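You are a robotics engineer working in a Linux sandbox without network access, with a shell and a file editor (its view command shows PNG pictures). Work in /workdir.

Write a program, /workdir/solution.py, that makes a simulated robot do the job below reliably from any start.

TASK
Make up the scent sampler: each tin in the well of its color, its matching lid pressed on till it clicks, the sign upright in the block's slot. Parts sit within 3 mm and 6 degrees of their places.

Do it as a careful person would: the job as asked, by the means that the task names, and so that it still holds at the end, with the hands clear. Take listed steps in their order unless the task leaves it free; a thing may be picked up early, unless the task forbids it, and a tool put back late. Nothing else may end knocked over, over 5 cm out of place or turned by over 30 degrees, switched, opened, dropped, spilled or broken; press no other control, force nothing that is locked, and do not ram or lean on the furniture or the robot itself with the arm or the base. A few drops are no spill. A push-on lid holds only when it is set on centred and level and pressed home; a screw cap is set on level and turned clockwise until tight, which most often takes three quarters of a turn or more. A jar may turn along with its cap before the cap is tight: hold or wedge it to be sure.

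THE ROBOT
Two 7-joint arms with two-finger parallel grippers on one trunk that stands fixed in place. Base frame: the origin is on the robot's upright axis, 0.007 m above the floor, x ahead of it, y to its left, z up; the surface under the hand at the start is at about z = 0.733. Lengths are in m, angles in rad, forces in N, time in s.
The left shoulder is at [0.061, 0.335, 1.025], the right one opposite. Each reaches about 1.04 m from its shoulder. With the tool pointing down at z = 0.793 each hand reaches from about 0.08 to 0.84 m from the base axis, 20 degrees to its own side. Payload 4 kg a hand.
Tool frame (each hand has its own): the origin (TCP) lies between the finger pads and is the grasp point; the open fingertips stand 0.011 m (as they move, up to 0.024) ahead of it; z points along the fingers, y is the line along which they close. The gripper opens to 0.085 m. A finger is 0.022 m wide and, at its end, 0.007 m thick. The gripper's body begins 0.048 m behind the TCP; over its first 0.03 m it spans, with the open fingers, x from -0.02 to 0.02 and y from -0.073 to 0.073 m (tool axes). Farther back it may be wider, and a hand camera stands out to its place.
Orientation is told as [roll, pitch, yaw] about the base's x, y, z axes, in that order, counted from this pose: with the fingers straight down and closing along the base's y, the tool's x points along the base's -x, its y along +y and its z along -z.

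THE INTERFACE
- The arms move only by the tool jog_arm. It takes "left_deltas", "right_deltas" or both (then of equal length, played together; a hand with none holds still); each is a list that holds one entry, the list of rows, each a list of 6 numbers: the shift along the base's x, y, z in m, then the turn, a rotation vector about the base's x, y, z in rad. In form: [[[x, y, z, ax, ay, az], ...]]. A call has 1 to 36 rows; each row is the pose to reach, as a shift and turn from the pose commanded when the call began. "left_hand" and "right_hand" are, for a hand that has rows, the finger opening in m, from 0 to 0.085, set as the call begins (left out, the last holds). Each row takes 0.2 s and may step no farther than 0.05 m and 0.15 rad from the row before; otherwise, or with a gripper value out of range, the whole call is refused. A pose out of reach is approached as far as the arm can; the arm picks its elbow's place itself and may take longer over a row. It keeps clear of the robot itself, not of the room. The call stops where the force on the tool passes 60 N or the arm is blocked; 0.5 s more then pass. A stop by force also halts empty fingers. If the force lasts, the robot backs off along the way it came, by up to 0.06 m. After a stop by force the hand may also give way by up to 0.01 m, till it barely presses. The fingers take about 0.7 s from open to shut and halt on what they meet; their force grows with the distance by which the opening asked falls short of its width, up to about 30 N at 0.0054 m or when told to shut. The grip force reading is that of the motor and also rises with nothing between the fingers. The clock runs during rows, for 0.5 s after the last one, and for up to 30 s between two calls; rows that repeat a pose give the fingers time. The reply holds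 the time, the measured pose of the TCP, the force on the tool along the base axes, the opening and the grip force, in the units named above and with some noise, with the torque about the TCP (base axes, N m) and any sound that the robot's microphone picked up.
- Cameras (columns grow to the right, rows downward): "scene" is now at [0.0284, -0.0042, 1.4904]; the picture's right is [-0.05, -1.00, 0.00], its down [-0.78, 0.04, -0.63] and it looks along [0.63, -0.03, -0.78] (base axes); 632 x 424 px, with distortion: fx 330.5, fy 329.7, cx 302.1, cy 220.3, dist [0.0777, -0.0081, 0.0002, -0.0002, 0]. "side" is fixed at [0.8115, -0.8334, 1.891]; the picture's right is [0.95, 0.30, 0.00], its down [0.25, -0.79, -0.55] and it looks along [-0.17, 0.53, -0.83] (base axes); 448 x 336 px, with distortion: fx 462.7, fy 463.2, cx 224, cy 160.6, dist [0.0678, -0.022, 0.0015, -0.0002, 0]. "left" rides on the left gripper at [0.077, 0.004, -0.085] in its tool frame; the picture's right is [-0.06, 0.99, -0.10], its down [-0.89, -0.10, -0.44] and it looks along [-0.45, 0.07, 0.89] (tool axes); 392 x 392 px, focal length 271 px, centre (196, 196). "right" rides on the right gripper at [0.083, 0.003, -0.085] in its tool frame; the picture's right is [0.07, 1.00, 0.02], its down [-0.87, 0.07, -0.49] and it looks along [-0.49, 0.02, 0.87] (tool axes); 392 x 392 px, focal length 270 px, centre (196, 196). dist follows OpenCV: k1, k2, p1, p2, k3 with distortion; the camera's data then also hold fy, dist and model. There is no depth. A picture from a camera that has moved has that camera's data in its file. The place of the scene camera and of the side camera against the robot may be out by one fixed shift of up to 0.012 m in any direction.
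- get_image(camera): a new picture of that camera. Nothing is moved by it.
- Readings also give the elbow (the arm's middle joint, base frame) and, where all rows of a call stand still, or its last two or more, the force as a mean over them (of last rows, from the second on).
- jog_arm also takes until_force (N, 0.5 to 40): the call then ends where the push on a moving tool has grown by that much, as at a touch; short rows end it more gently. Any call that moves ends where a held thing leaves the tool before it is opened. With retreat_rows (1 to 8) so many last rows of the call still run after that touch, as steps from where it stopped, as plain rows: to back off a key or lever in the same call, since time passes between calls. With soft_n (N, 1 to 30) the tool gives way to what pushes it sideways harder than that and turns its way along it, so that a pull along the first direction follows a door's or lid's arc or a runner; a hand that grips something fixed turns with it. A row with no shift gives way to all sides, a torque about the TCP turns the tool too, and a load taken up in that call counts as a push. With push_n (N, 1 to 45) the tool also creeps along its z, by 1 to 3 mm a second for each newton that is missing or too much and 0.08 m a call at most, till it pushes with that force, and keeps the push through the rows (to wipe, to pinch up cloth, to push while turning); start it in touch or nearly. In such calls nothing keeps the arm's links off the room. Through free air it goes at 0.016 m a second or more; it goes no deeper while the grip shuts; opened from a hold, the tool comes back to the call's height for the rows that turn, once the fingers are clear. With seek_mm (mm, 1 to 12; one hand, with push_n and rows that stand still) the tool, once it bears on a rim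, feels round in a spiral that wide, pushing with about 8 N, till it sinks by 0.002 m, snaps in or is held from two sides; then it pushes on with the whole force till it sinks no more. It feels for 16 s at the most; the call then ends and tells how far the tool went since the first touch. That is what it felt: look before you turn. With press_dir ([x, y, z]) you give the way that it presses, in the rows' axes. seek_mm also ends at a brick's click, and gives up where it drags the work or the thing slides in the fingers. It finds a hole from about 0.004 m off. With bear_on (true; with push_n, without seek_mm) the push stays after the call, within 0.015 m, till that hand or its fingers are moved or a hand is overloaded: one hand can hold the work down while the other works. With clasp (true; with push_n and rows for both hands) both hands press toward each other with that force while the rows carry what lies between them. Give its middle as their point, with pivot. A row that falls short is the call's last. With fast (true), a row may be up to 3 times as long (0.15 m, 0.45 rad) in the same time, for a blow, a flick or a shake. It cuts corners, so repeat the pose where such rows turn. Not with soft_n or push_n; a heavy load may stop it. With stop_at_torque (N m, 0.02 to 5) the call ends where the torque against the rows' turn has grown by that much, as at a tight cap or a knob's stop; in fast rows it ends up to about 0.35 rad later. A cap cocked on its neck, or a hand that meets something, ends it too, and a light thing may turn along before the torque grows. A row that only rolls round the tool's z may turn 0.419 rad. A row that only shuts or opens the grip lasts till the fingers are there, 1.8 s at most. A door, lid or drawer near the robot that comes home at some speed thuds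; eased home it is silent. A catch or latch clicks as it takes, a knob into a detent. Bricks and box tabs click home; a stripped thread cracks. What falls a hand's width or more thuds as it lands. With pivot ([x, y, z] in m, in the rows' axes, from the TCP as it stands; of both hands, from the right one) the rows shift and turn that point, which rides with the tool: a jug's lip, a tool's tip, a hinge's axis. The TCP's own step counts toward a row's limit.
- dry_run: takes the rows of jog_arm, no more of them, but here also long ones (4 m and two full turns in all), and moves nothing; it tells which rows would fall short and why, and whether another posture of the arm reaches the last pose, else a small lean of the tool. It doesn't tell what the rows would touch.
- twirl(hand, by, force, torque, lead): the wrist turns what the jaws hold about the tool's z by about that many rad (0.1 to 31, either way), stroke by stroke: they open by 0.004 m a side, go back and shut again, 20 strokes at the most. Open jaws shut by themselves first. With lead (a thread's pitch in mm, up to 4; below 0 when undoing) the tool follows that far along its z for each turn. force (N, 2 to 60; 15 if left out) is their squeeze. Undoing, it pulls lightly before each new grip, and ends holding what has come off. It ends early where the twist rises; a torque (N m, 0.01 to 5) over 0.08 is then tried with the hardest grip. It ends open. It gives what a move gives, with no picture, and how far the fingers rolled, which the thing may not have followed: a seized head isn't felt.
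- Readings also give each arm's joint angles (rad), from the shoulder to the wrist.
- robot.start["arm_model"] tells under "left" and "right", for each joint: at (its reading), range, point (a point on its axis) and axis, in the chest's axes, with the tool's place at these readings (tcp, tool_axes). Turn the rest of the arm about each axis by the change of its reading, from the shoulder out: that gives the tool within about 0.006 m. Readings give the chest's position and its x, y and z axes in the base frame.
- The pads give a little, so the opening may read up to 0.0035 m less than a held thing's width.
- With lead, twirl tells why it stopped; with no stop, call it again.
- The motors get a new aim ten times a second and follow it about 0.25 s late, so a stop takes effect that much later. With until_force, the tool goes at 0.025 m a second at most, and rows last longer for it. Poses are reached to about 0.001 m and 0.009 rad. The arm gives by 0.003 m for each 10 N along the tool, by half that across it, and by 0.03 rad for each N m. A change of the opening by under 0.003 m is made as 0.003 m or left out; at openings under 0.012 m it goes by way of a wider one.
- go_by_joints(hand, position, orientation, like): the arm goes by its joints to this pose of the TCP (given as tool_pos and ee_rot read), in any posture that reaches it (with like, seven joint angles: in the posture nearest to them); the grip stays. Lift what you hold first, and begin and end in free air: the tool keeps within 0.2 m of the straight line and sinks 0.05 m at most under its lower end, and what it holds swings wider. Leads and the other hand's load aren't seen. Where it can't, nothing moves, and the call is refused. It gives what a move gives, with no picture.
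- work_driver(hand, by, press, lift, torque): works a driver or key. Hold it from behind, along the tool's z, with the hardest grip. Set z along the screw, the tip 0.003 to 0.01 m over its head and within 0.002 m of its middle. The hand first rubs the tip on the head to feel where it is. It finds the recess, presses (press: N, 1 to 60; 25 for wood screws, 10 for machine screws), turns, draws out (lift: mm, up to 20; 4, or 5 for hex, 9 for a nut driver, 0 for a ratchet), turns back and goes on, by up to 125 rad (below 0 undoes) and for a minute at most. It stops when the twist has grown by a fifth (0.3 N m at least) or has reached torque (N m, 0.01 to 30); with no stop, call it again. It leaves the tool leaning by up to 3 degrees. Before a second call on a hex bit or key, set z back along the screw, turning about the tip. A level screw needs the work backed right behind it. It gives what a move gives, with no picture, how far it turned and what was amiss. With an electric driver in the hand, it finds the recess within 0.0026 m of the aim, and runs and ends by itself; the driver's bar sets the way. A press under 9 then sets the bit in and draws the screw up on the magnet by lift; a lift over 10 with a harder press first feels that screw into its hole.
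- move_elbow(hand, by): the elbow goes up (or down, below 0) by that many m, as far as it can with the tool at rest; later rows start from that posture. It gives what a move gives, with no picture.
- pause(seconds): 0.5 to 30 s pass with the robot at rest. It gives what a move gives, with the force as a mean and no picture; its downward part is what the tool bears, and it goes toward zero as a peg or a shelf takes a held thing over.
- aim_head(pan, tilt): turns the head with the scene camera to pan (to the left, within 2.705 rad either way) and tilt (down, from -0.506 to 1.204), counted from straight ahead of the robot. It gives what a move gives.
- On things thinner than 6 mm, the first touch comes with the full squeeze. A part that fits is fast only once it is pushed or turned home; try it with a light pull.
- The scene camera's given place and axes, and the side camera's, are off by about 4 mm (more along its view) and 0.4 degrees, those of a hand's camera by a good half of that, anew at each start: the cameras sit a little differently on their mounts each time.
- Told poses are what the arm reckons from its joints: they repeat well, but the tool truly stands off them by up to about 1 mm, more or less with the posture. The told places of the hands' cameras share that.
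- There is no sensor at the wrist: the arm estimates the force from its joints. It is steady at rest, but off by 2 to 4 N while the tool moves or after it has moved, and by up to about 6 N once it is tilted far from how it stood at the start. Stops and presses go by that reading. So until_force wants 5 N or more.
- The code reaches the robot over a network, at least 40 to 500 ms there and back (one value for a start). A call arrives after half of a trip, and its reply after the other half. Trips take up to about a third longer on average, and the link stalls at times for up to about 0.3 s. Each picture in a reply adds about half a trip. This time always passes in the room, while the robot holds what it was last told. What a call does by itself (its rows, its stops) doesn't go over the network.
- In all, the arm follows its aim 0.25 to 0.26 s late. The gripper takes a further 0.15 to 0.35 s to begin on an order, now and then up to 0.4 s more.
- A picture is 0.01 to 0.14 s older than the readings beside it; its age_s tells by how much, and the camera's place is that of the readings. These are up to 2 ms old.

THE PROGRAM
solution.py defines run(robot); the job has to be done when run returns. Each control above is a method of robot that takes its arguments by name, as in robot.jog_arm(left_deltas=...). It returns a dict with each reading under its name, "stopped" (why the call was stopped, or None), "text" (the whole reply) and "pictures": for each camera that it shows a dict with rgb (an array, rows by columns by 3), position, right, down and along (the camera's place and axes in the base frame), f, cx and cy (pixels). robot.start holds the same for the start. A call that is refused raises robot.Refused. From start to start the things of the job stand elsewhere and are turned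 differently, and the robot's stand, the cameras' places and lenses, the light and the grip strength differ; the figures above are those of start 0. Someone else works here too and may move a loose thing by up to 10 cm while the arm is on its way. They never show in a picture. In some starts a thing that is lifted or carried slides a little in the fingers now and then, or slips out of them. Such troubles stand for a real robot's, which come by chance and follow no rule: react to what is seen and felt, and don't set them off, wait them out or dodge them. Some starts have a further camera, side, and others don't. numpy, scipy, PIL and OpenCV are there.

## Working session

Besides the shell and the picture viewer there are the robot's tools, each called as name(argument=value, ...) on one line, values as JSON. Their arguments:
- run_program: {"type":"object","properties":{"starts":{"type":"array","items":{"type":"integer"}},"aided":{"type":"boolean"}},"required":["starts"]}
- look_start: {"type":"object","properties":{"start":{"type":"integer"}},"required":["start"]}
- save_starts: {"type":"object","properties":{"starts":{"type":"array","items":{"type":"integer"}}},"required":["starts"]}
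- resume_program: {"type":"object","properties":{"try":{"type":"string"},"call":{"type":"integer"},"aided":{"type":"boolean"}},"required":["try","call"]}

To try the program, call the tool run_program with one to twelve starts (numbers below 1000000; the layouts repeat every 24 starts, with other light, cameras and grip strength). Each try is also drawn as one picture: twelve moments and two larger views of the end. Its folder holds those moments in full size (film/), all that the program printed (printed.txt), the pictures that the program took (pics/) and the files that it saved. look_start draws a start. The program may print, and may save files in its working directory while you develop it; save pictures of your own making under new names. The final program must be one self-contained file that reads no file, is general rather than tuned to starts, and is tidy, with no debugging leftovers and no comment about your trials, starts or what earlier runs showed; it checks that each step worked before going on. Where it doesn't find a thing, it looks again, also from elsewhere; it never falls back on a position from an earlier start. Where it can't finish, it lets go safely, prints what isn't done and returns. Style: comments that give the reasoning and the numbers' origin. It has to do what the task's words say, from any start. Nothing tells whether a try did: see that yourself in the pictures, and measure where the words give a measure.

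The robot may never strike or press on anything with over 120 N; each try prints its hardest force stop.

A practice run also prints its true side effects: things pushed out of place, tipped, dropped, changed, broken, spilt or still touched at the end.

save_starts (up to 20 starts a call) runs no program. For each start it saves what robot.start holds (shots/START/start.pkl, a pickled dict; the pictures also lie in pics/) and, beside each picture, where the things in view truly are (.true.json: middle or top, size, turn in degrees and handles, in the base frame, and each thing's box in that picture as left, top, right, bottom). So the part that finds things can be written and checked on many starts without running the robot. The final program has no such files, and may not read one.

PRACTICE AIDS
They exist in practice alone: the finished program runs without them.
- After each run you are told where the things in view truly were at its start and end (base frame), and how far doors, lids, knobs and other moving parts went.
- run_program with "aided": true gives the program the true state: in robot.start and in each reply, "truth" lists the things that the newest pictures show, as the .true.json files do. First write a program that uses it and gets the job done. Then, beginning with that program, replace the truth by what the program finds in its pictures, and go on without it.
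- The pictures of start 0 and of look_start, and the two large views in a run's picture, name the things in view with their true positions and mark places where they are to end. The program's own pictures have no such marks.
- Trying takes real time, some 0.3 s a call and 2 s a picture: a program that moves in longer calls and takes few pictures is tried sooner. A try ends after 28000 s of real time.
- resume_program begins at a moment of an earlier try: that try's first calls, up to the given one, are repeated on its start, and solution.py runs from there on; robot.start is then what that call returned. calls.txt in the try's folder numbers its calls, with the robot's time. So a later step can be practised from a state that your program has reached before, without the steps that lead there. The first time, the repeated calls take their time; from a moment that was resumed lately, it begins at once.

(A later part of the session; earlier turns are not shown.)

View /workdir/tmp/z.png

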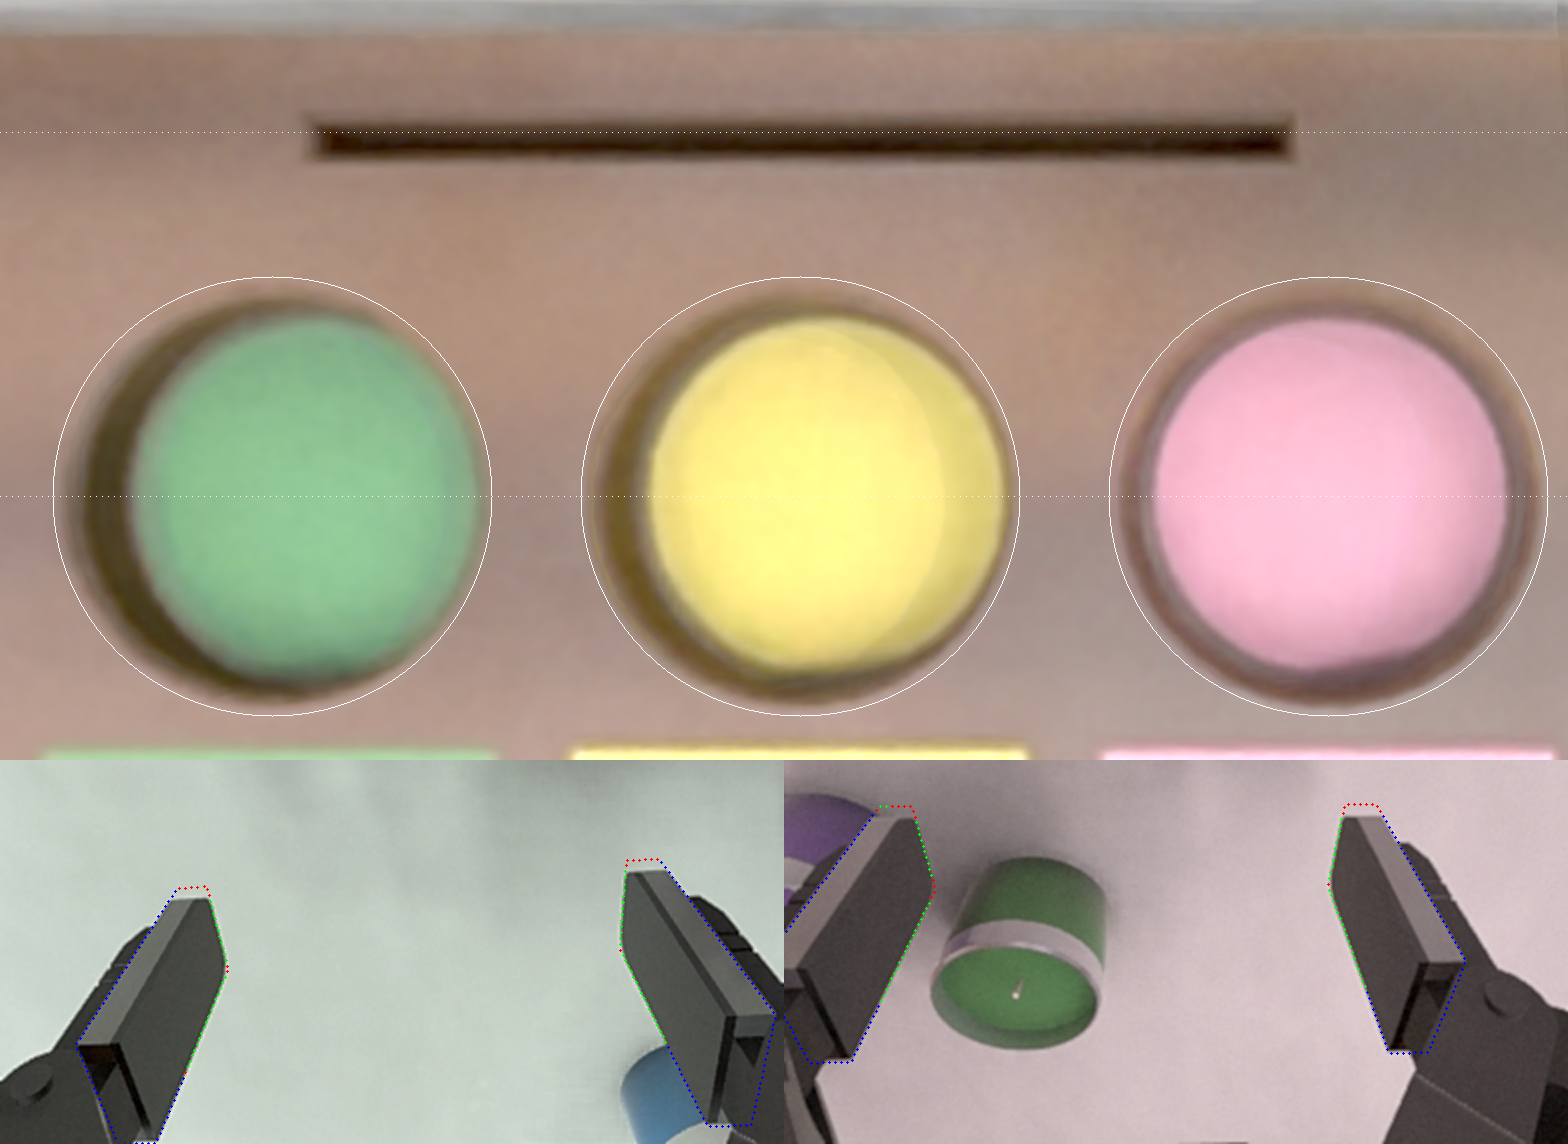

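```bash
cd /workdir; ls; ls runs; cat src/a_geom.py
```

```text
base.py
data.py
lib.py
pics
rect.py
runs
sheet.py
shots
solution.py
src
start0
summ.py
t_bundle.py
t_col.py
t_pad.py
tmp
003_start0
004_start0
005_start0
006_start1
006_start8
007_start13
007_start18
007_start2
007_start20
007_start21
007_start3
007_start7
"""Make up the scent sampler: tins into their wells, lids pressed on, the sign into the slot.

The head camera gives a rough plan of the table.  Every grasp and every placing is then measured
from close by with the hand's camera, by fitting the outlines of a small model to the picture, and
is checked by the grip's width, by the depth at which the part comes to rest, by the lid's click
and by another look.  Lengths are in m, angles in rad, forces in N.
"""
from dataclasses import dataclass, field

import cv2
import numpy as np
from scipy import ndimage
from scipy.spatial.transform import Rotation

COLOURS = ("purple", "green", "yellow", "pink", "blue")

# The kit's proportions, measured from pictures.  All its parts share one scale, which is found anew.
BLOCK = np.array([0.344, 0.112, 0.026])
WELL_PITCH, WELL_Y, WELL_DEPTH = 0.066, -0.002, 0.012
LABEL_Y, LABEL = -0.043, (0.0564, 0.0184)
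SLOT_Y, SLOT_DEPTH = 0.0435, 0.012
RADIUS = {"tin": 0.0245, "lid": 0.0272}
HEIGHT = {"tin": 0.036, "lid": 0.0122, "sign": 0.085}
TIN_WALL, TIN_BAND = 0.0008, 0.008  # the rim's thickness; the height of the bare band below it
SIGN = np.array([0.12, 0.003, HEIGHT["sign"]])
REST, REST_FLOOR = np.array([0.144, 0.05, 0.02]), 0.006  # the stand in which the sign waits
LEAFLET = np.array([0.42, 0.13, 0.265])  # width, how far its top leans back, height

UP = np.array([0.0, 0.0, 1.0])


class Trouble(Exception):
    """A step did not work; the caller looks again and has another go."""


# ---------------------------------------------------------------------------------- geometry

def turn(roll=0.0, pitch=0.0, yaw=0.0):
    return Rotation.from_euler("xyz", [roll, pitch, yaw]).as_matrix()


def wrap(angle):
    return (angle + np.pi) % (2 * np.pi) - np.pi


def unit(v):
    return v / np.maximum(np.linalg.norm(v, axis=-1, keepdims=True), 1e-12)


@dataclass
class Pose:
    """A frame.  A part's has its origin in the middle of its underside and z up.  A hand's has
    its origin at the TCP, z toward the wrist, y along the jaws' travel and the camera at -x."""
    p: np.ndarray
    R: np.ndarray = field(default_factory=lambda: np.eye(3))

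    def __call__(self, points):
        return np.asarray(points) @ self.R.T + self.p

    def __matmul__(self, other):
        return Pose(self(other.p), self.R @ other.R)

    def inverse(self):
        return Pose(-self.p @ self.R, self.R.T)

    def shifted(self, by):
        return Pose(self.p + by, self.R)

    def backed(self, by):
        return self.shifted(by * self.R[:, 2])

    @property
    def angles(self):
        return Rotation.from_matrix(self.R).as_euler("xyz")

    @property
    def yaw(self):
        return np.arctan2(-self.R[0, 1], self.R[1, 1])

    @property
    def tilt(self):
        return np.arccos(np.clip(self.R[2, 2], -1, 1))


def ring(radius, z, n):
    a = np.arange(n) * 2 * np.pi / n
    return np.c_[radius * np.cos(a), radius * np.sin(a), np.full(n, z)]


def box_points(size, step=0.007):
    """Points over the top and sides of a box that stands on its frame's origin."""
    axes = [np.linspace(-s / 2, s / 2, int(np.ceil(s / step)) + 1) for s in size]
    grid = np.stack(np.meshgrid(*axes), -1).reshape(-1, 3)
    outside = (np.abs(grid[:, :2]) > size[:2] / 2 - 1e-6).any(1) | (grid[:, 2] > size[2] / 2 - 1e-6)
    return grid[outside] + UP * size[2] / 2


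def part_points(kind, scale):
    """Points over a thing's surface, in its own frame, for judging clearances."""
    if kind in RADIUS:
        r, h = RADIUS[kind], HEIGHT[kind]
        return scale * np.vstack([ring(r, 0, 24), ring(r, h / 2, 24), ring(r, h, 24),
                                  ring(r / 2, h, 10)])
    if kind == "leaflet":
        x, t = np.meshgrid(np.linspace(-0.5, 0.5, 44), np.linspace(0, 1, 28))
        return scale * LEAFLET * np.c_[x.ravel(), t.ravel(), t.ravel()]
    return box_points(scale * {"block": BLOCK, "sign": SIGN, "rest": REST}[kind])


def tip_reach(opening):
    """How far the fingertips stand beyond the TCP: the linkage swings them out as it shuts."""
    return np.interp(opening, [0, 0.015, 0.03, 0.045, 0.055, 0.07, 0.0853],
                     [0.0238, 0.024, 0.0234, 0.0216, 0.0198, 0.0162, 0.0106])


def hand_boxes(opening):
    """The hand as boxes (middle, half size) in its frame, a little generous above the pads."""
    tip, w = -tip_reach(opening), opening / 2
    spans = [(-0.038, 0.038, -0.075, 0.075, tip + 0.075, 0.13),  # knuckles and palm
             (-0.020, 0.020, -w - 0.04, w + 0.04, tip + 0.055, tip + 0.075),  # finger links
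             (-0.048, 0.048, -0.048, 0.048, 0.12, 0.33),  # wrist
             (-0.085, 0.0, -0.05, 0.05, 0.125, 0.18),  # the wrist's sensor housing
             (-0.112, -0.03, -0.024, 0.024, 0.068, 0.125)]  # camera and bracket
    for side in (-1, 1):
        for half_x, thick, low, high in ((0.011, 0.008, 0, 0.014), (0.011, 0.014, 0.014, 0.036),
                                         (0.018, 0.03, 0.036, 0.055)):
            y = sorted((side * w, side * (w + thick)))
            spans.append((-half_x, half_x, y[0], y[1], tip + low, tip + high))
    spans = np.array(spans).reshape(-1, 3, 2)
    return spans.mean(2), np.ptp(spans, axis=2) / 2


def clearance(pose, boxes, points):
    """The least distance between boxes that ride on a pose and a cloud of points."""
    if not len(points):
        return 1.0
    local = pose.inverse()(points)
    gap = np.maximum(np.abs(local[:, None] - boxes[0]) - boxes[1], 0)
    return np.sqrt((gap ** 2).sum(2).min())
```

```bash
cd /workdir; cat src/b_see.py src/c_hand.py
```

```text
# ------------------------------------------------------------------------------------ seeing

# Hue, its half range (degrees) and least saturation, once the table top is balanced to white.
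TINTS = {"purple": (266, 24, 0.2), "green": (128, 45, 0.17), "yellow": (53, 16, 0.33),
         "pink": (337, 24, 0.17), "blue": (212, 24, 0.25), "wood": (19, 21, 0.17)}


def ramp(value, middle, width):
    return np.clip(0.5 + (value - middle) / width, 0, 1)


def table_white(rgb):
    """The table's colour: the brighter half of the pixels that are nearly grey."""
    pixels = rgb[::2, ::2].reshape(-1, 3).astype(np.float32)
    saturation = 1 - pixels.min(1) / np.maximum(pixels.max(1), 1)
    pale = pixels[(saturation <= max(0.33, np.percentile(saturation, 25)))]
    pale = pale[pale.sum(1) >= 0.5 * np.percentile(pale.sum(1), 95)]
    return np.median(pale[pale.sum(1) >= np.median(pale.sum(1))], axis=0)


def camera_pose(picture):
    axes = np.column_stack([picture["right"], picture["down"], picture["along"]])
    return Pose(np.array(picture["position"]), Rotation.from_matrix(axes).as_matrix())


class View:
    """A picture with its camera, and for each pixel how much it looks like each material."""

    def __init__(self, picture, camera, white):
        self.picture, self.camera = picture, camera
        self.rgb = picture["rgb"].astype(np.float32) / white
        hue, sat, value = cv2.split(cv2.cvtColor(cv2.GaussianBlur(self.rgb, (0, 0), 0.7),
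                                                 cv2.COLOR_RGB2HSV))
        self.maps = {}
        for name, (middle, half, least) in TINTS.items():
            off = np.abs((hue - middle + 180) % 360 - 180)
            self.maps[name] = ramp(-off, -half, 8) * ramp(sat, least, 0.14)
        for name in COLOURS:  # the hue of what is nearly black is only noise
            self.maps[name] *= ramp(value * sat, 0.05, 0.04)
        self.maps["wood"] *= ramp(-value, -0.68, 0.15)
        self.maps["paint"] = np.max([self.maps[name] for name in COLOURS], axis=0)
        self.maps["pale"] = ramp(-sat, -0.24, 0.12) * ramp(value, 0.36, 0.14)
        self.maps["dark"] = ramp(-value, -0.45, 0.3)
        self.hidden = np.zeros(value.shape, np.uint8)

    def project(self, points):
        """Pixel indices (column, row) of points in the base frame."""
        local, lens = self.camera.inverse()(points), self.picture
        xy = local[..., :2] / np.maximum(local[..., 2:], 0.01)
        if lens.get("dist") is not None:
            k1, k2, p1, p2, k3 = lens["dist"]
            x, y, r = xy[..., 0], xy[..., 1], np.minimum((xy ** 2).sum(-1), 4)
            gain = 1 + r * (k1 + r * (k2 + r * k3))
            xy = np.stack([x * gain + 2 * p1 * x * y + p2 * (r + 2 * x * x),
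                           y * gain + 2 * p2 * x * y + p1 * (r + 2 * y * y)], -1)
        return xy * (lens["f"], lens.get("fy", lens["f"])) + (lens["cx"] - 0.5, lens["cy"] - 0.5)

    def in_front(self, corners):
        """The corners of that part of a convex body which lies in front of the lens."""
        depth = self.camera.inverse()(corners)[:, 2] - 0.03
        cuts = [a + (b - a) * da / (da - db)
                for a, da in zip(corners[depth > 0], depth[depth > 0])
                for b, db in zip(corners[depth <= 0], depth[depth <= 0])]
        return np.vstack([corners[depth > 0], *cuts])

    def sample(self, image, pixels, beyond=0.0):
        image = self.maps[image] if isinstance(image, str) else image
        return ndimage.map_coordinates(image, [pixels[..., 1], pixels[..., 0]], order=1,
                                       cval=beyond, output=np.float32)

    def sees(self, pixels):
        return self.sample(self.hidden, pixels, beyond=1) == 0

    def cover(self, corners, grow=0):
        """The mask of the pixels that a convex body covers."""
        mask, corners = np.zeros_like(self.hidden), self.in_front(corners)
        if len(corners):
            hull = cv2.convexHull(np.round(self.project(corners) * 16).astype(np.int32))
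            cv2.fillConvexPoly(mask, hull, 1, shift=4)
        return cv2.dilate(mask, np.ones((2 * grow + 1,) * 2, np.uint8))

    def hide(self, corners, grow=2):
        self.hidden |= self.cover(corners, grow)


def box(size, foot=(0, 0, 0)):
    """The corners of a box, given the middle of its underside."""
    return np.array([(x, y, z) for x in (-0.5, 0.5) for y in (-0.5, 0.5) for z in (0, 1)]) * size + foot


def drum(radius, low, high):
    return np.vstack([ring(radius, low, 40), ring(radius, high, 40)])


def well(index):
    """The middle of a well's floor in the block's frame."""
    return np.array([(index - 2) * WELL_PITCH, WELL_Y, BLOCK[2] - WELL_DEPTH])


def label(index):
    return np.array([(index - 2) * WELL_PITCH, LABEL_Y, BLOCK[2]])


def body(kind):
    """The corners of a thing's convex hull."""
    if kind in RADIUS:
        return drum(RADIUS[kind], 0, HEIGHT[kind])
    if kind == "leaflet":
        return LEAFLET * [(-0.5, 0, 0), (0.5, 0, 0), (0.5, 1, 1), (-0.5, 1, 1)]
    return box({"block": BLOCK, "sign": SIGN, "rest": REST}[kind])


def shapes_of(kind, colour=None):
    """What a thing looks like: convex shapes, each with the material inside and outside its
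    outline (None: anything but the other one)."""
    if kind == "tin":  # the wax within the rim, the painted wall, and the bare band between them
        r, h = RADIUS["tin"], HEIGHT["tin"]
        return [(ring(r - TIN_WALL, h, 40), colour, None), (drum(r, 0, h - TIN_BAND), colour, None),
                (drum(r, h - TIN_BAND, h), None, colour)]
    if kind == "lid":
        return [(body("lid"), colour, None)]
    if kind == "block":
        return [(body("block"), "wood", "pale")] + [
            (box((*LABEL, 0), label(i)), "paint", "wood") for i in range(5)]
    return [(body(kind), "wood", "pale") if kind == "rest" else (body(kind), "pale", None)]


def outline(view, corners, spacing=3.0):
    """Points along a convex body's outline, with the outward normals in the picture."""
    corners = view.in_front(corners)
    if not len(corners):
        return np.zeros((0, 3)), np.zeros((0, 2))
    pixels = view.project(corners)
    order = cv2.convexHull(pixels.astype(np.float32), returnPoints=False).ravel()
    order = np.r_[order, order[0]]
    sides = np.diff(pixels[order], axis=0)
    run = np.r_[0, np.cumsum(np.linalg.norm(sides, axis=1) + 1e-6)]
    at = (np.arange(n := max(int(run[-1] / spacing), 24)) + 0.5) * run[-1] / n
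    i = np.searchsorted(run, at) - 1
    share = (at - run[i]) / (run[i + 1] - run[i])
    depth = view.camera.inverse()(corners)[:, 2]  # even steps in the picture, not in space
    a, b = ((1 - share) / depth[order[i]])[:, None], (share / depth[order[i + 1]])[:, None]
    points = (corners[order[i]] * a + corners[order[i + 1]] * b) / (a + b)
    normals = unit(sides[i, ::-1] * (1, -1))
    away = ((view.project(points) - pixels[order[:-1]].mean(0)) * normals).sum(1)
    return points, normals * np.where(away < 0, -1, 1)[:, None]


def find_edges(view, pixels, normals, inside, outside, reach):
    """For each outline point, how far along its normal the picture steps from the one material to
    the other (NaN where it doesn't).  The materials pick the edge, the colour gradient places it."""
    steps = np.arange(-reach - 2, reach + 2.01, 0.5)
    line = pixels[:, None] + steps[:, None] * normals[:, None]
    within = view.sample(inside, line) if inside else 1 - view.sample(outside, line)
    without = view.sample(outside, line) if outside else 1 - within
    rgb = np.stack([view.sample(view.rgb[..., c], line) for c in range(3)], -1)
    slope = np.linalg.norm(rgb[:, 5:-3] - rgb[:, 3:-5], axis=2)
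    seen, steps = view.sees(line), steps[4:-4]
    match = within[:, :-8] * without[:, 8:] * seen[:, :-8] * seen[:, 8:]
    best = np.argmax(slope * match * np.exp(-0.5 * (steps / reach) ** 2), axis=1)
    rows = np.arange(len(pixels))
    near = np.clip(best[:, None] + np.arange(-2, 3), 0, len(steps) - 1)
    weight = slope[rows[:, None], near] ** 2 + 1e-9
    offset = (steps[near] * weight).sum(1) / weight.sum(1)
    return np.where((match[rows, best] > 0.3) & (slope[rows, best] > 0.02), offset, np.nan)


@dataclass
class Fit:
    pose: Pose
    scale: float
    matched: int  # outline points that lie on an edge of the picture
    share: float  # and their share of those in sight


def fit(view, shapes, pose, scale, doubt, reaches=(8, 4, 2, 2)):
    """Move a model till its outlines lie on the picture's edges.  `doubt` is how far the first guess
    may be out: along and about the model's x, y and z, then in scale; zero holds a value fixed."""
    doubt = np.array(doubt, float)
    free = np.flatnonzero(doubt)

    def placed(x):
        change = np.zeros(7)
        change[free] = x * doubt[free]
        return pose @ Pose(change[:3], turn(*change[3:6])), scale * (1 + change[6])

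    x = np.zeros(len(free))
    for reach in reaches:
        at, size = placed(x)
        found, in_sight = [], 0
        for corners, inside, outside in shapes:
            points, normals = outline(view, at(corners * size))
            pixels = view.project(points)
            seen = view.sees(pixels)
            points, normals, pixels = points[seen], normals[seen], pixels[seen]
            offset = find_edges(view, pixels, normals, inside, outside, reach)
            edges = np.c_[at.inverse()(points) / size, normals, (pixels * normals).sum(1) + offset]
            found.append(edges[np.isfinite(offset)])
            in_sight += seen.sum()
        found = np.vstack(found)
        if len(found) < 8:
            return Fit(pose, scale, 0, 0.0)

        def misses(x):
            at, size = placed(x)
            return (view.project(at(found[:, :3] * size)) * found[:, 3:5]).sum(1) - found[:, 5]

        for _ in range(4):
            miss = misses(x)
            slopes = np.column_stack([(misses(x + 0.01 * e) - miss) / 0.01 for e in np.eye(len(x))])
            # Stray edges count little.  Neighbouring points share their errors, so that each is
            # worth about as much as a measurement to one pixel.
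            weighted = slopes.T / (1 + (miss / (0.3 * reach)) ** 2)
            x = x - np.linalg.solve(weighted @ slopes + np.eye(len(x)), weighted @ miss + x)
    matched = int((np.abs(misses(x)) < 1.0).sum())
    return Fit(*placed(x), matched, matched / max(in_sight, 1))


# ------------------------------------------------------------------------------------- hands

class Hand:
    """One arm.  It keeps the commanded pose, since jog_arm counts its rows from that."""

    def __init__(self, robot, side):
        self.robot, self.side, self.reply = robot, side, robot.start
        model = robot.start["arm_model"][side]
        joints = np.array(model["point"])
        self.shoulder = joints[1] + robot.start["chest position"]
        self.stretch = np.linalg.norm(joints[3] - joints[1]) + np.linalg.norm(joints[5] - joints[3])
        self.length = np.linalg.norm(model["tcp"] - joints[5])
        self.outward = np.sign(self.shoulder[1])
        self.roll_sign = np.sign(model["axis"][6][2])
        self.opening = 0.085
        self.mount = Pose(np.zeros(3))  # correction of the camera's told place, in the hand's frame
        self.sounds = []
        self.take_aim_from_readings()

    def read(self, name):
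        return self.reply[f"{self.side}_{name}"]

    @property
    def pose(self):
        return Pose(np.array(self.read("tool_pos")), turn(*self.read("ee_rot")))

    @property
    def width(self):
        return self.read("width")

    def take_aim_from_readings(self):
        self.aim = self.pose
        guess = self.bearing(self.aim) + np.pi + self.roll_sign * self.read("joint angles")[6]
        self.yaw = guess + wrap(self.aim.angles[2] - guess)
        self.readings = 1

    def bearing(self, pose):
        wrist = pose.backed(self.length).p - self.shoulder
        return np.arctan2(wrist[1], wrist[0])

    def unwrapped(self, pose):
        """The last joint has its two ends where the camera faces the shoulder, that is where the
        yaw equals the arm's bearing.  Counting the yaw from there keeps every turn off the ends."""
        bearing = self.bearing(pose)
        return bearing + (pose.angles[2] - bearing) % (2 * np.pi)

    def slack(self, pose):
        """How much reach is to spare at a pose; below zero where the arm cannot take it."""
        if abs(wrap(pose.angles[2] - self.bearing(pose))) < 0.55:
            return -1.0
        span = np.linalg.norm(pose.backed(self.length).p - self.shoulder)
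        # 8 mm short of full stretch leaves the elbow bent by 0.3 rad; at 0.3 m it nears its stop.
        return min(self.stretch - 0.008 - span, span - 0.3)

    def move(self, goal, step=0.045, opening=None, touch=None):
        """Go straight to a pose, by `step` a row.  With `touch` (N) it ends early at that force,
        and then returns True."""
        start, goal_yaw = self.aim, self.unwrapped(goal)
        if np.allclose(goal.R, start.R, atol=0.05):
            goal_yaw = self.yaw + wrap(goal_yaw - self.yaw)
        a0, a1 = np.r_[start.angles[:2], self.yaw], np.r_[goal.angles[:2], goal_yaw]
        way = goal.p - start.p
        n = int(np.ceil(max(np.linalg.norm(way) / step, np.abs(a1 - a0).sum() / 0.14, 1)))
        options = {} if touch is None else {"until_force": touch}
        if opening is not None:
            self.opening = options[self.side + "_hand"] = float(np.clip(opening, 0, 0.085))
        # A call has 36 rows at most, and a rotation vector has to stay under half a turn.
        per_call = 36 if np.abs(a1 - a0).sum() < 3 else 21
        for shares in np.array_split(np.arange(1, n + 1) / n, int(np.ceil(n / per_call))):
            poses = [Pose(start.p + t * way, turn(*(a0 + t * (a1 - a0)))) for t in shares]
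            rows = [np.r_[q.p - self.aim.p, Rotation.from_matrix(q.R @ self.aim.R.T).as_rotvec()]
                    for q in poses]
            self.reply = self.robot.jog_arm(
                **{self.side + "_deltas": [np.array(rows).tolist()]}, **options)
            self.sounds += [s for s in self.reply["text"].split("\n") if s.startswith("heard")]
            self.aim, self.yaw = poses[-1], a0[2] + shares[-1] * (a1[2] - a0[2])
            stopped = self.reply["stopped"] or ""
            if touch is not None and "as much as was asked" in stopped:
                # The robot leaves its aim on the line, as far along as the tool got.
                along = unit(way)
                self.aim = Pose(start.p + along * ((self.pose.p - start.p) @ along), goal.R)
                return True
            miss = self.pose.p - self.aim.p
            if stopped or "out of reach" in self.reply["text"] and np.linalg.norm(miss) > 0.003:
                self.take_aim_from_readings()
                raise Trouble(f"the {self.side} arm fell short: {stopped or 'out of reach'}")
        return False

    def grip(self, opening):
        self.move(self.aim, opening=opening)

    def home(self, table):
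        """Beside the robot, out of the head camera's view and of the other arm's way."""
        return Pose(np.array([0.28, 0.62 * self.outward, table + 0.22]), turn(yaw=np.pi))
```

```bash
cd /workdir; cat src/x_aided.py src/z_debug.py
```

```text
def tname(key): return {'tin':f'{key[1]} tin candle','lid':f'{key[1]} tin lid','sign':'sampler sign','block':'sampler block'}[key[0]]
class Job:
    def __init__(s,robot):
        s.robot=robot; s.hands=[Hand(robot,x) for x in('left','right')]; s.table=0.74; s.things={}; s.active=None
    def pic(s,cam): s.robot.get_image(camera=cam); s.sync()
    def sync(s):
        B=TRUTH['sampler block']; s.table=B['foot_top_z'][0]; s.scale=B['size'][0]/0.344
        for key in [(k,c) for k in('tin','lid') for c in COLOURS]+[('sign',''),('block','')]:
            t=TRUTH[tname(key)]; yaw=np.radians(t['yaw'])
            if key[0]=='sign': yaw=-np.pi/2+wrap(2*(yaw+np.pi/2))/2
            s.things[key]=Pose(np.r_[t['centre'][:2],t['foot_top_z'][0]],turn(yaw=yaw))
        if ('rest','') not in s.things: s.things['rest','']=s.things['sign',''].shifted(-UP*0.006)
        if 'leaflet' in TRUTH:
            t=TRUTH['leaflet']; P=Pose(np.r_[t['centre'][:2],s.table],turn(yaw=np.radians(t['yaw']))); s.things['leaflet','']=P@Pose(np.array([0,-t['size'][1]/2,0]))
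    def cloud(s,skip=(),near=None,r=0.25):
        P=np.vstack([q(part_points(k[0],s.scale)) for k,q in s.things.items() if k not in skip])
        return P if near is None else P[np.linalg.norm(P[:,:2]-near[:2],axis=1)<r]
    def use(s,h):
        if s.active not in(None,h): s.travel(s.active,s.active.home(s.table))
        s.active=h
    def travel(s,h,goal,z=0.14,opening=None):
        z=s.table+z
        if h.aim.p[2]<z-0.002: 
            up=h.aim.backed((z-h.aim.p[2])/h.aim.R[2,2])
            while h.slack(up)<0 and h.slack(up)>-0.5: up=up.shifted(0.004*unit((h.shoulder-up.p)*[1,1,0]))
            h.move(up)
        over=goal.backed(max(0,z-goal.p[2])/goal.R[2,2])
        while -0.5<h.slack(over)<0: over=over.shifted(0.004*unit((h.shoulder-over.p)*[1,1,0]))
        if max(h.aim.tilt,over.tilt)>0.05 and abs(h.unwrapped(over)-h.yaw)>0.3:
            for q in (h.aim,over):
                v=Pose(q.p,turn(yaw=q.yaw))
                while -0.5<h.slack(v)<0: v=v.shifted(0.004*unit((h.shoulder-v.p)*[1,1,0]))
                h.move(v)
        h.move(over,opening=opening); h.move(goal)
    def grasps(s,key,at):
        kind=key[0]; d=2*RADIUS[kind]*s.scale; boxes=hand_boxes(d+0.016); P=s.cloud([key],at,0.2); out=[]
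        for h in s.hands:
            for pitch in np.radians([0,6,12,18,24,30,36,42]):
                n=0
                for yaw in np.radians(np.arange(0,360,10)):
                    R=turn(0,pitch,yaw)
                    tipz=(0.0175*s.scale if kind=='tin' else 0.0015)+0.011*np.sin(pitch)*(1 if kind=='lid' else 0.3)
                    cz=(0.028*s.scale if kind=='tin' else 0.008)
                    g=Pose(np.r_[at[:2],at[2]+cz],R).backed((tipz-cz)/np.cos(pitch)+tip_reach(d))
                    sl=min(h.slack(g),h.slack(g.backed(0.06)))
                    if sl<0: continue
                    c=clearance(g,boxes,P); n+=c>0.008
                    out.append((min(c,0.012)*200+min(sl,0.02)*10-pitch*2-0.1*abs(np.cos(yaw))-(0.3*max(0,-np.cos(yaw)) if pitch==0 else 0),h,g))
                if n>3: break
        return sorted(out,key=lambda x:-x[0])
    def seats(s,key,h):
        B=s.things['block','']; i=COLOURS.index(key[1])
        z=BLOCK[2]-WELL_DEPTH+(HEIGHT['tin']-0.009 if key[0]=='lid' else 0)
        c=[B@Pose(s.scale*np.array([(i-2)*WELL_PITCH,WELL_Y,z]),turn(yaw=a)) for a in(0,np.pi)]
        return sorted([q for q in c if h.slack(q.backed(0.075))>0],key=lambda q:abs(h.unwrapped(q)-h.yaw))
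    def inhand(s,h,key,tag):
        s.pic(h.side); t=TRUTH[tname(key)]
        dbg('HELD',tag,key,h.pose.inverse()(t['centre']),'tilt',t['tilt'],'hand',float(np.degrees(h.pose.tilt)),h.width)
        if h.width<0.002 or (key[0]!='sign' and h.width<0.03): raise Trouble('lost')
    def pick(s,key,hs):
        kind=key[0]; d=2*RADIUS[kind]*s.scale
        for _ in range(3):
            at=s.things[key].p.copy()
            if TRUTH[tname(key)]['tilt']>10: raise Trouble('tipped')
            G=s.grasps(key,at); direct=[g for g in G if g[1] in hs and g[2].tilt<0.01]
            sc,h,g=(direct or G)[0]; dbg('PICK',key,h.side,g.angles,sc)
            s.use(h); s.travel(h,g.backed(0.06),opening=d+0.016); s.pic(h.side)
            if np.linalg.norm(s.things[key].p-at)<0.003: break
            dbg('MOVED',key,at,s.things[key].p)
        h.move(g.backed(0.025))
        if np.linalg.norm(s.things[key].p-at)>0.003: dbg('MOVED LATE',key,at,s.things[key].p); raise Trouble('moved')
        h.move(g,step=0.005,touch=8); h.grip(0)
        s.inhand(h,key,'grip')
        rel=h.pose.inverse()@Pose(s.things[key].p,turn(yaw=g.yaw))
        h.move(g.shifted(UP*0.03))
        return h,rel,bool(direct)
    def free_spot(s,key):
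        P=s.cloud([key]); best=None
        for x in np.arange(0.36,0.58,0.02):
            for y in np.arange(-0.25,0.25,0.02):
                c=np.linalg.norm(P[:,:2]-[x,y],axis=1).min()
                if min(h.slack(Pose(np.array([x,y,s.table+0.1]),turn(yaw=np.pi))) for h in s.hands)<0.03: continue
                sc=min(c,0.08)*10-np.linalg.norm(s.things[key].p[:2]-[x,y])*0.5
                if best is None or sc>best[0]: best=(sc,np.array([x,y,s.table]))
        return best[1]
    def do(s,key):
        kind=key[0]; d=2*RADIUS[kind]*s.scale
        for _ in range(3):
            h,rel,direct=s.pick(key,[h for h in s.hands if s.seats(key,h)])
            if direct: break
            sp=s.free_spot(key)
            q=min([q for q in [Pose(sp,turn(yaw=h.aim.yaw+a))@rel.inverse() for a in np.arange(0,6.28,0.2)] if min(h.slack(q),h.slack(q.backed(0.15)))>0.01],key=lambda q:abs(h.unwrapped(q)-h.yaw))
            s.travel(h,q.shifted(UP*0.012)); s.inhand(h,key,'relay'); h.move(q.shifted(-UP*0.004),step=0.002,touch=6); h.grip(d+0.016); h.move(h.aim.backed(0.06)); s.pic(h.side)
        seat=s.seats(key,h)[0]; rel=Pose(rel.p)
        q=seat@rel.inverse()
        s.travel(h,q.shifted(UP*0.03-q.R[:,0]*0.012),z=0.11 if h.aim.p[0]<0.7 else 0.15); s.inhand(h,key,'over')
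        seat=s.seats(key,h)[0]; rel=Pose(h.pose.inverse()(s.things[key].p)*[1,0,1]); q=seat@rel.inverse()
        h.move(q.shifted(UP*0.017),step=0.01); s.inhand(h,key,'near')
        h.sounds=[]
        h.move(q.shifted(-UP*0.008),step=0.0015,touch=10); dbg('SEAT',key,(h.pose.p-q.p)*1e3)
        if kind=='lid' and not h.sounds:
            h.move(h.aim.shifted(-UP*0.009),step=0.001,touch=18); dbg('PRESS18',key,(h.pose.p-q.p)*1e3,h.sounds)
        h.grip(d+0.016); h.move(q.shifted(UP*0.045)); s.pic(h.side)
        if kind=='lid' and not h.sounds:
            h.grip(0); top=seat.shifted(UP*(HEIGHT['lid']*s.scale+tip_reach(0))); h.move(top.shifted(UP*0.005))
            for f in (15,20,25,30,35,40):
                h.move(top.shifted(-UP*0.02),step=0.001,touch=f); dbg('TIP',f,(h.pose.p-top.p)*1e3,h.sounds)
                if h.sounds: break
            h.move(q.shifted(UP*0.045)); h.grip(0.07); s.pic(h.side)
        dbg('DONE',key,(s.things[key].p-s.seats(key,h)[0].p)*1e3,TRUTH[tname(key)]['tilt'])
    def sign(s):
        key=('sign',''); 
        for _ in range(3):
            S=s.things[key]; B=s.things['block','']; out=[]
            slot=B@Pose(s.scale*np.array([0,SLOT_Y,BLOCK[2]-SLOT_DEPTH]))
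            for h in s.hands:
                for flip in(0,np.pi):
                    for pitch in np.radians([0,-10,10,20,30]):
                        hold=Pose(UP*(SIGN[2]*s.scale-0.014),turn(0,pitch,flip)).backed(0.008)
                        if min(h.slack(slot@hold),h.slack((slot@hold).shifted(UP*0.03)))<0.002: continue
                        for lean in np.radians(np.arange(0,22,2)):
                            g=S@Pose(np.zeros(3),turn(lean))@hold
                            if min(h.slack(g),h.slack(g.backed(0.045)))>0: out.append((lean*4+abs(pitch),h,g,hold,lean,pitch)); break
            _,h,g,hold,lean,pitch=min(out,key=lambda x:x[0]); dbg('SIGN',h.side,lean,pitch)
            s.use(h); s.travel(h,g.backed(0.045),z=0.15,opening=0.06); s.pic(h.side)
            if np.linalg.norm(s.things[key].p-S.p)<0.003: break
            dbg('MOVED',key,S.p,s.things[key].p)
        h.move(g,step=0.005,touch=8); s.pic(h.side); h.grip(0); s.inhand(h,key,'grip')
        h.move(g.shifted(0.035*(S.R@turn(lean))[:,2]),step=0.005); s.inhand(h,key,'lift')
        q=slot@hold; h.move(q.shifted(UP*0.03),step=0.02); s.inhand(h,key,'over')
        B=s.things['block',''];slot=B@Pose(s.scale*np.array([0,SLOT_Y,BLOCK[2]-SLOT_DEPTH]))
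        q=Pose(h.pose.p+slot.p-s.things[key].p,(slot@hold).R)
        h.move(q.shifted(UP*0.017),step=0.01); s.inhand(h,key,'near')
        h.move(q.shifted(-UP*0.008),step=0.0015,touch=8); dbg('SEAT',key,(h.pose.p-q.p)*1e3); s.inhand(h,key,'seat')
        h.grip(0.03); s.pic(h.side); dbg('OPEN',TRUTH['sampler sign']); h.move(h.aim.backed(0.04),step=0.01); s.pic(h.side)
        dbg('DONE',key,(s.things[key].p-slot.p)*1e3,TRUTH[tname(key)]['tilt'])
    def go(s):
        for h in s.hands:
            h.move(Pose(h.aim.p,turn(yaw=np.pi/2 if h.yaw<np.pi else -np.pi/2))); h.move(h.home(s.table))
        s.pic('scene')
        if 'side' in s.robot.start['pictures']: s.pic('side')
        for h in s.hands:
            s.use(h); B=s.things['block','']
            v=Pose(B.p+UP*0.2,turn(yaw=B.yaw+(np.pi if h.side=='right' else 0)))
            if h.slack(v)==-1: v=Pose(v.p,turn(yaw=v.yaw+np.pi))
            while h.slack(v)<0.01: v=v.shifted(0.004*unit((h.shoulder-v.p)*[1,1,0]))
            s.travel(h,v); s.pic(h.side)
            q=Pose(s.free_spot(('tin','green'))+UP*0.06,v.R); s.travel(h,q); s.pic(h.side)
        for key in [(k,c) for k in('tin','lid') for c in COLOURS]+[('sign','')]:
            for t in range(3):
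                try:
                    s.sign() if key[0]=='sign' else s.do(key); break
                except Trouble as e:
                    h=s.active
                    if h is None: break
                    s.pic(h.side); dbg('TROUBLE',key,e,TRUTH[tname(key)]); h.grip(0.085); s.use(None); s.pic('scene'); dbg('NOW',TRUTH[tname(key)])
        s.use(None); s.pic('scene')
def run(robot): Job(robot).go()


# ---- development wrapper (not part of the final program)
import pickle as _pk, time as _tm, traceback as _tb, builtins as _bi
_run = run
_out = None
TRUTH = {}
def dbg(*a):
    _bi.print(*[np.round(x, 4).tolist() if isinstance(x, (np.ndarray, float, np.floating)) else x for x in a], file=_out, flush=True)
def print(*a):
    _bi.print(*a); dbg('PRINT', *a)
class _Spy:
    def __init__(s, r):
        s.r = r; s.start = r.start; s.Refused = r.Refused; s.log = []; s.last = r.start; s.n = 0
        for t in r.start.get('truth') or []: TRUTH[t['name']] = t
    def __getattr__(s, name):
        def call(**k):
            rep = getattr(s.r, name)(**k); s.n += 1
            for t in rep.get('truth') or []:
                TRUTH[t['name']] = t
            if 'left_tool_pos' in rep: s.last = rep
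            if name == 'get_image':
                tag = '<'.join(f.name for f in _tb.extract_stack()[-5:-1][::-1])
                c = k['camera']; p = dict(rep['pictures'][c]); p['rgb'] = cv2.imencode('.png', p['rgb'])[1]
                s.log.append(dict(tag=tag, cam=c, pic=p, state={a: v for a, v in s.last.items() if a not in ('pictures', 'truth', 'text', 'arm_model')}, T=dict(TRUTH), fresh=[t['name'] for t in rep.get('truth') or []]))
                dbg(f'  #{s.n} PIC {len(s.log)-1} {c} {tag}')
            elif name == 'jog_arm':
                for h in ('left', 'right'):
                    if h + '_deltas' in k:
                        ex = [x[:200].replace("the force on the tool changed by as much as was asked; the commanded pose now lies on the row's line, as far along as the tool got", 'touch') for x in rep['text'].split('\n') if not x.startswith(('left_', 'right_', 't:', 'chest', 'head')) and 'allow a turn' not in x]
                        dbg(f'  #{s.n}', h[0], rep['t'], len(k[h + '_deltas'][0]), {a: round(v, 4) if isinstance(v, float) else v for a, v in k.items() if 'deltas' not in a} or '', rep[h + '_tool_pos'], rep[h + '_ee_rot'], 'F', rep[h + '_ft_force'], 'w', rep[h + '_width'], rep[h + '_finger_force'], 'j', np.round(rep[h + '_joint angles'], 1)[[2, 3, 6]], *ex)
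            else: dbg(f'  #{s.n}', name, rep['text'][-150:].replace('\n', ' '))
            return rep
        return call
def run(robot):
    global _out
    _out = open('trace.txt', 'w'); spy = _Spy(robot); t0 = _tm.process_time()
    try: _run(spy)
    except BaseException:
        dbg(_tb.format_exc()); raise
    finally:
        dbg('CPU', _tm.process_time() - t0); _pk.dump(spy.log, open('log.pkl', 'wb'))
```

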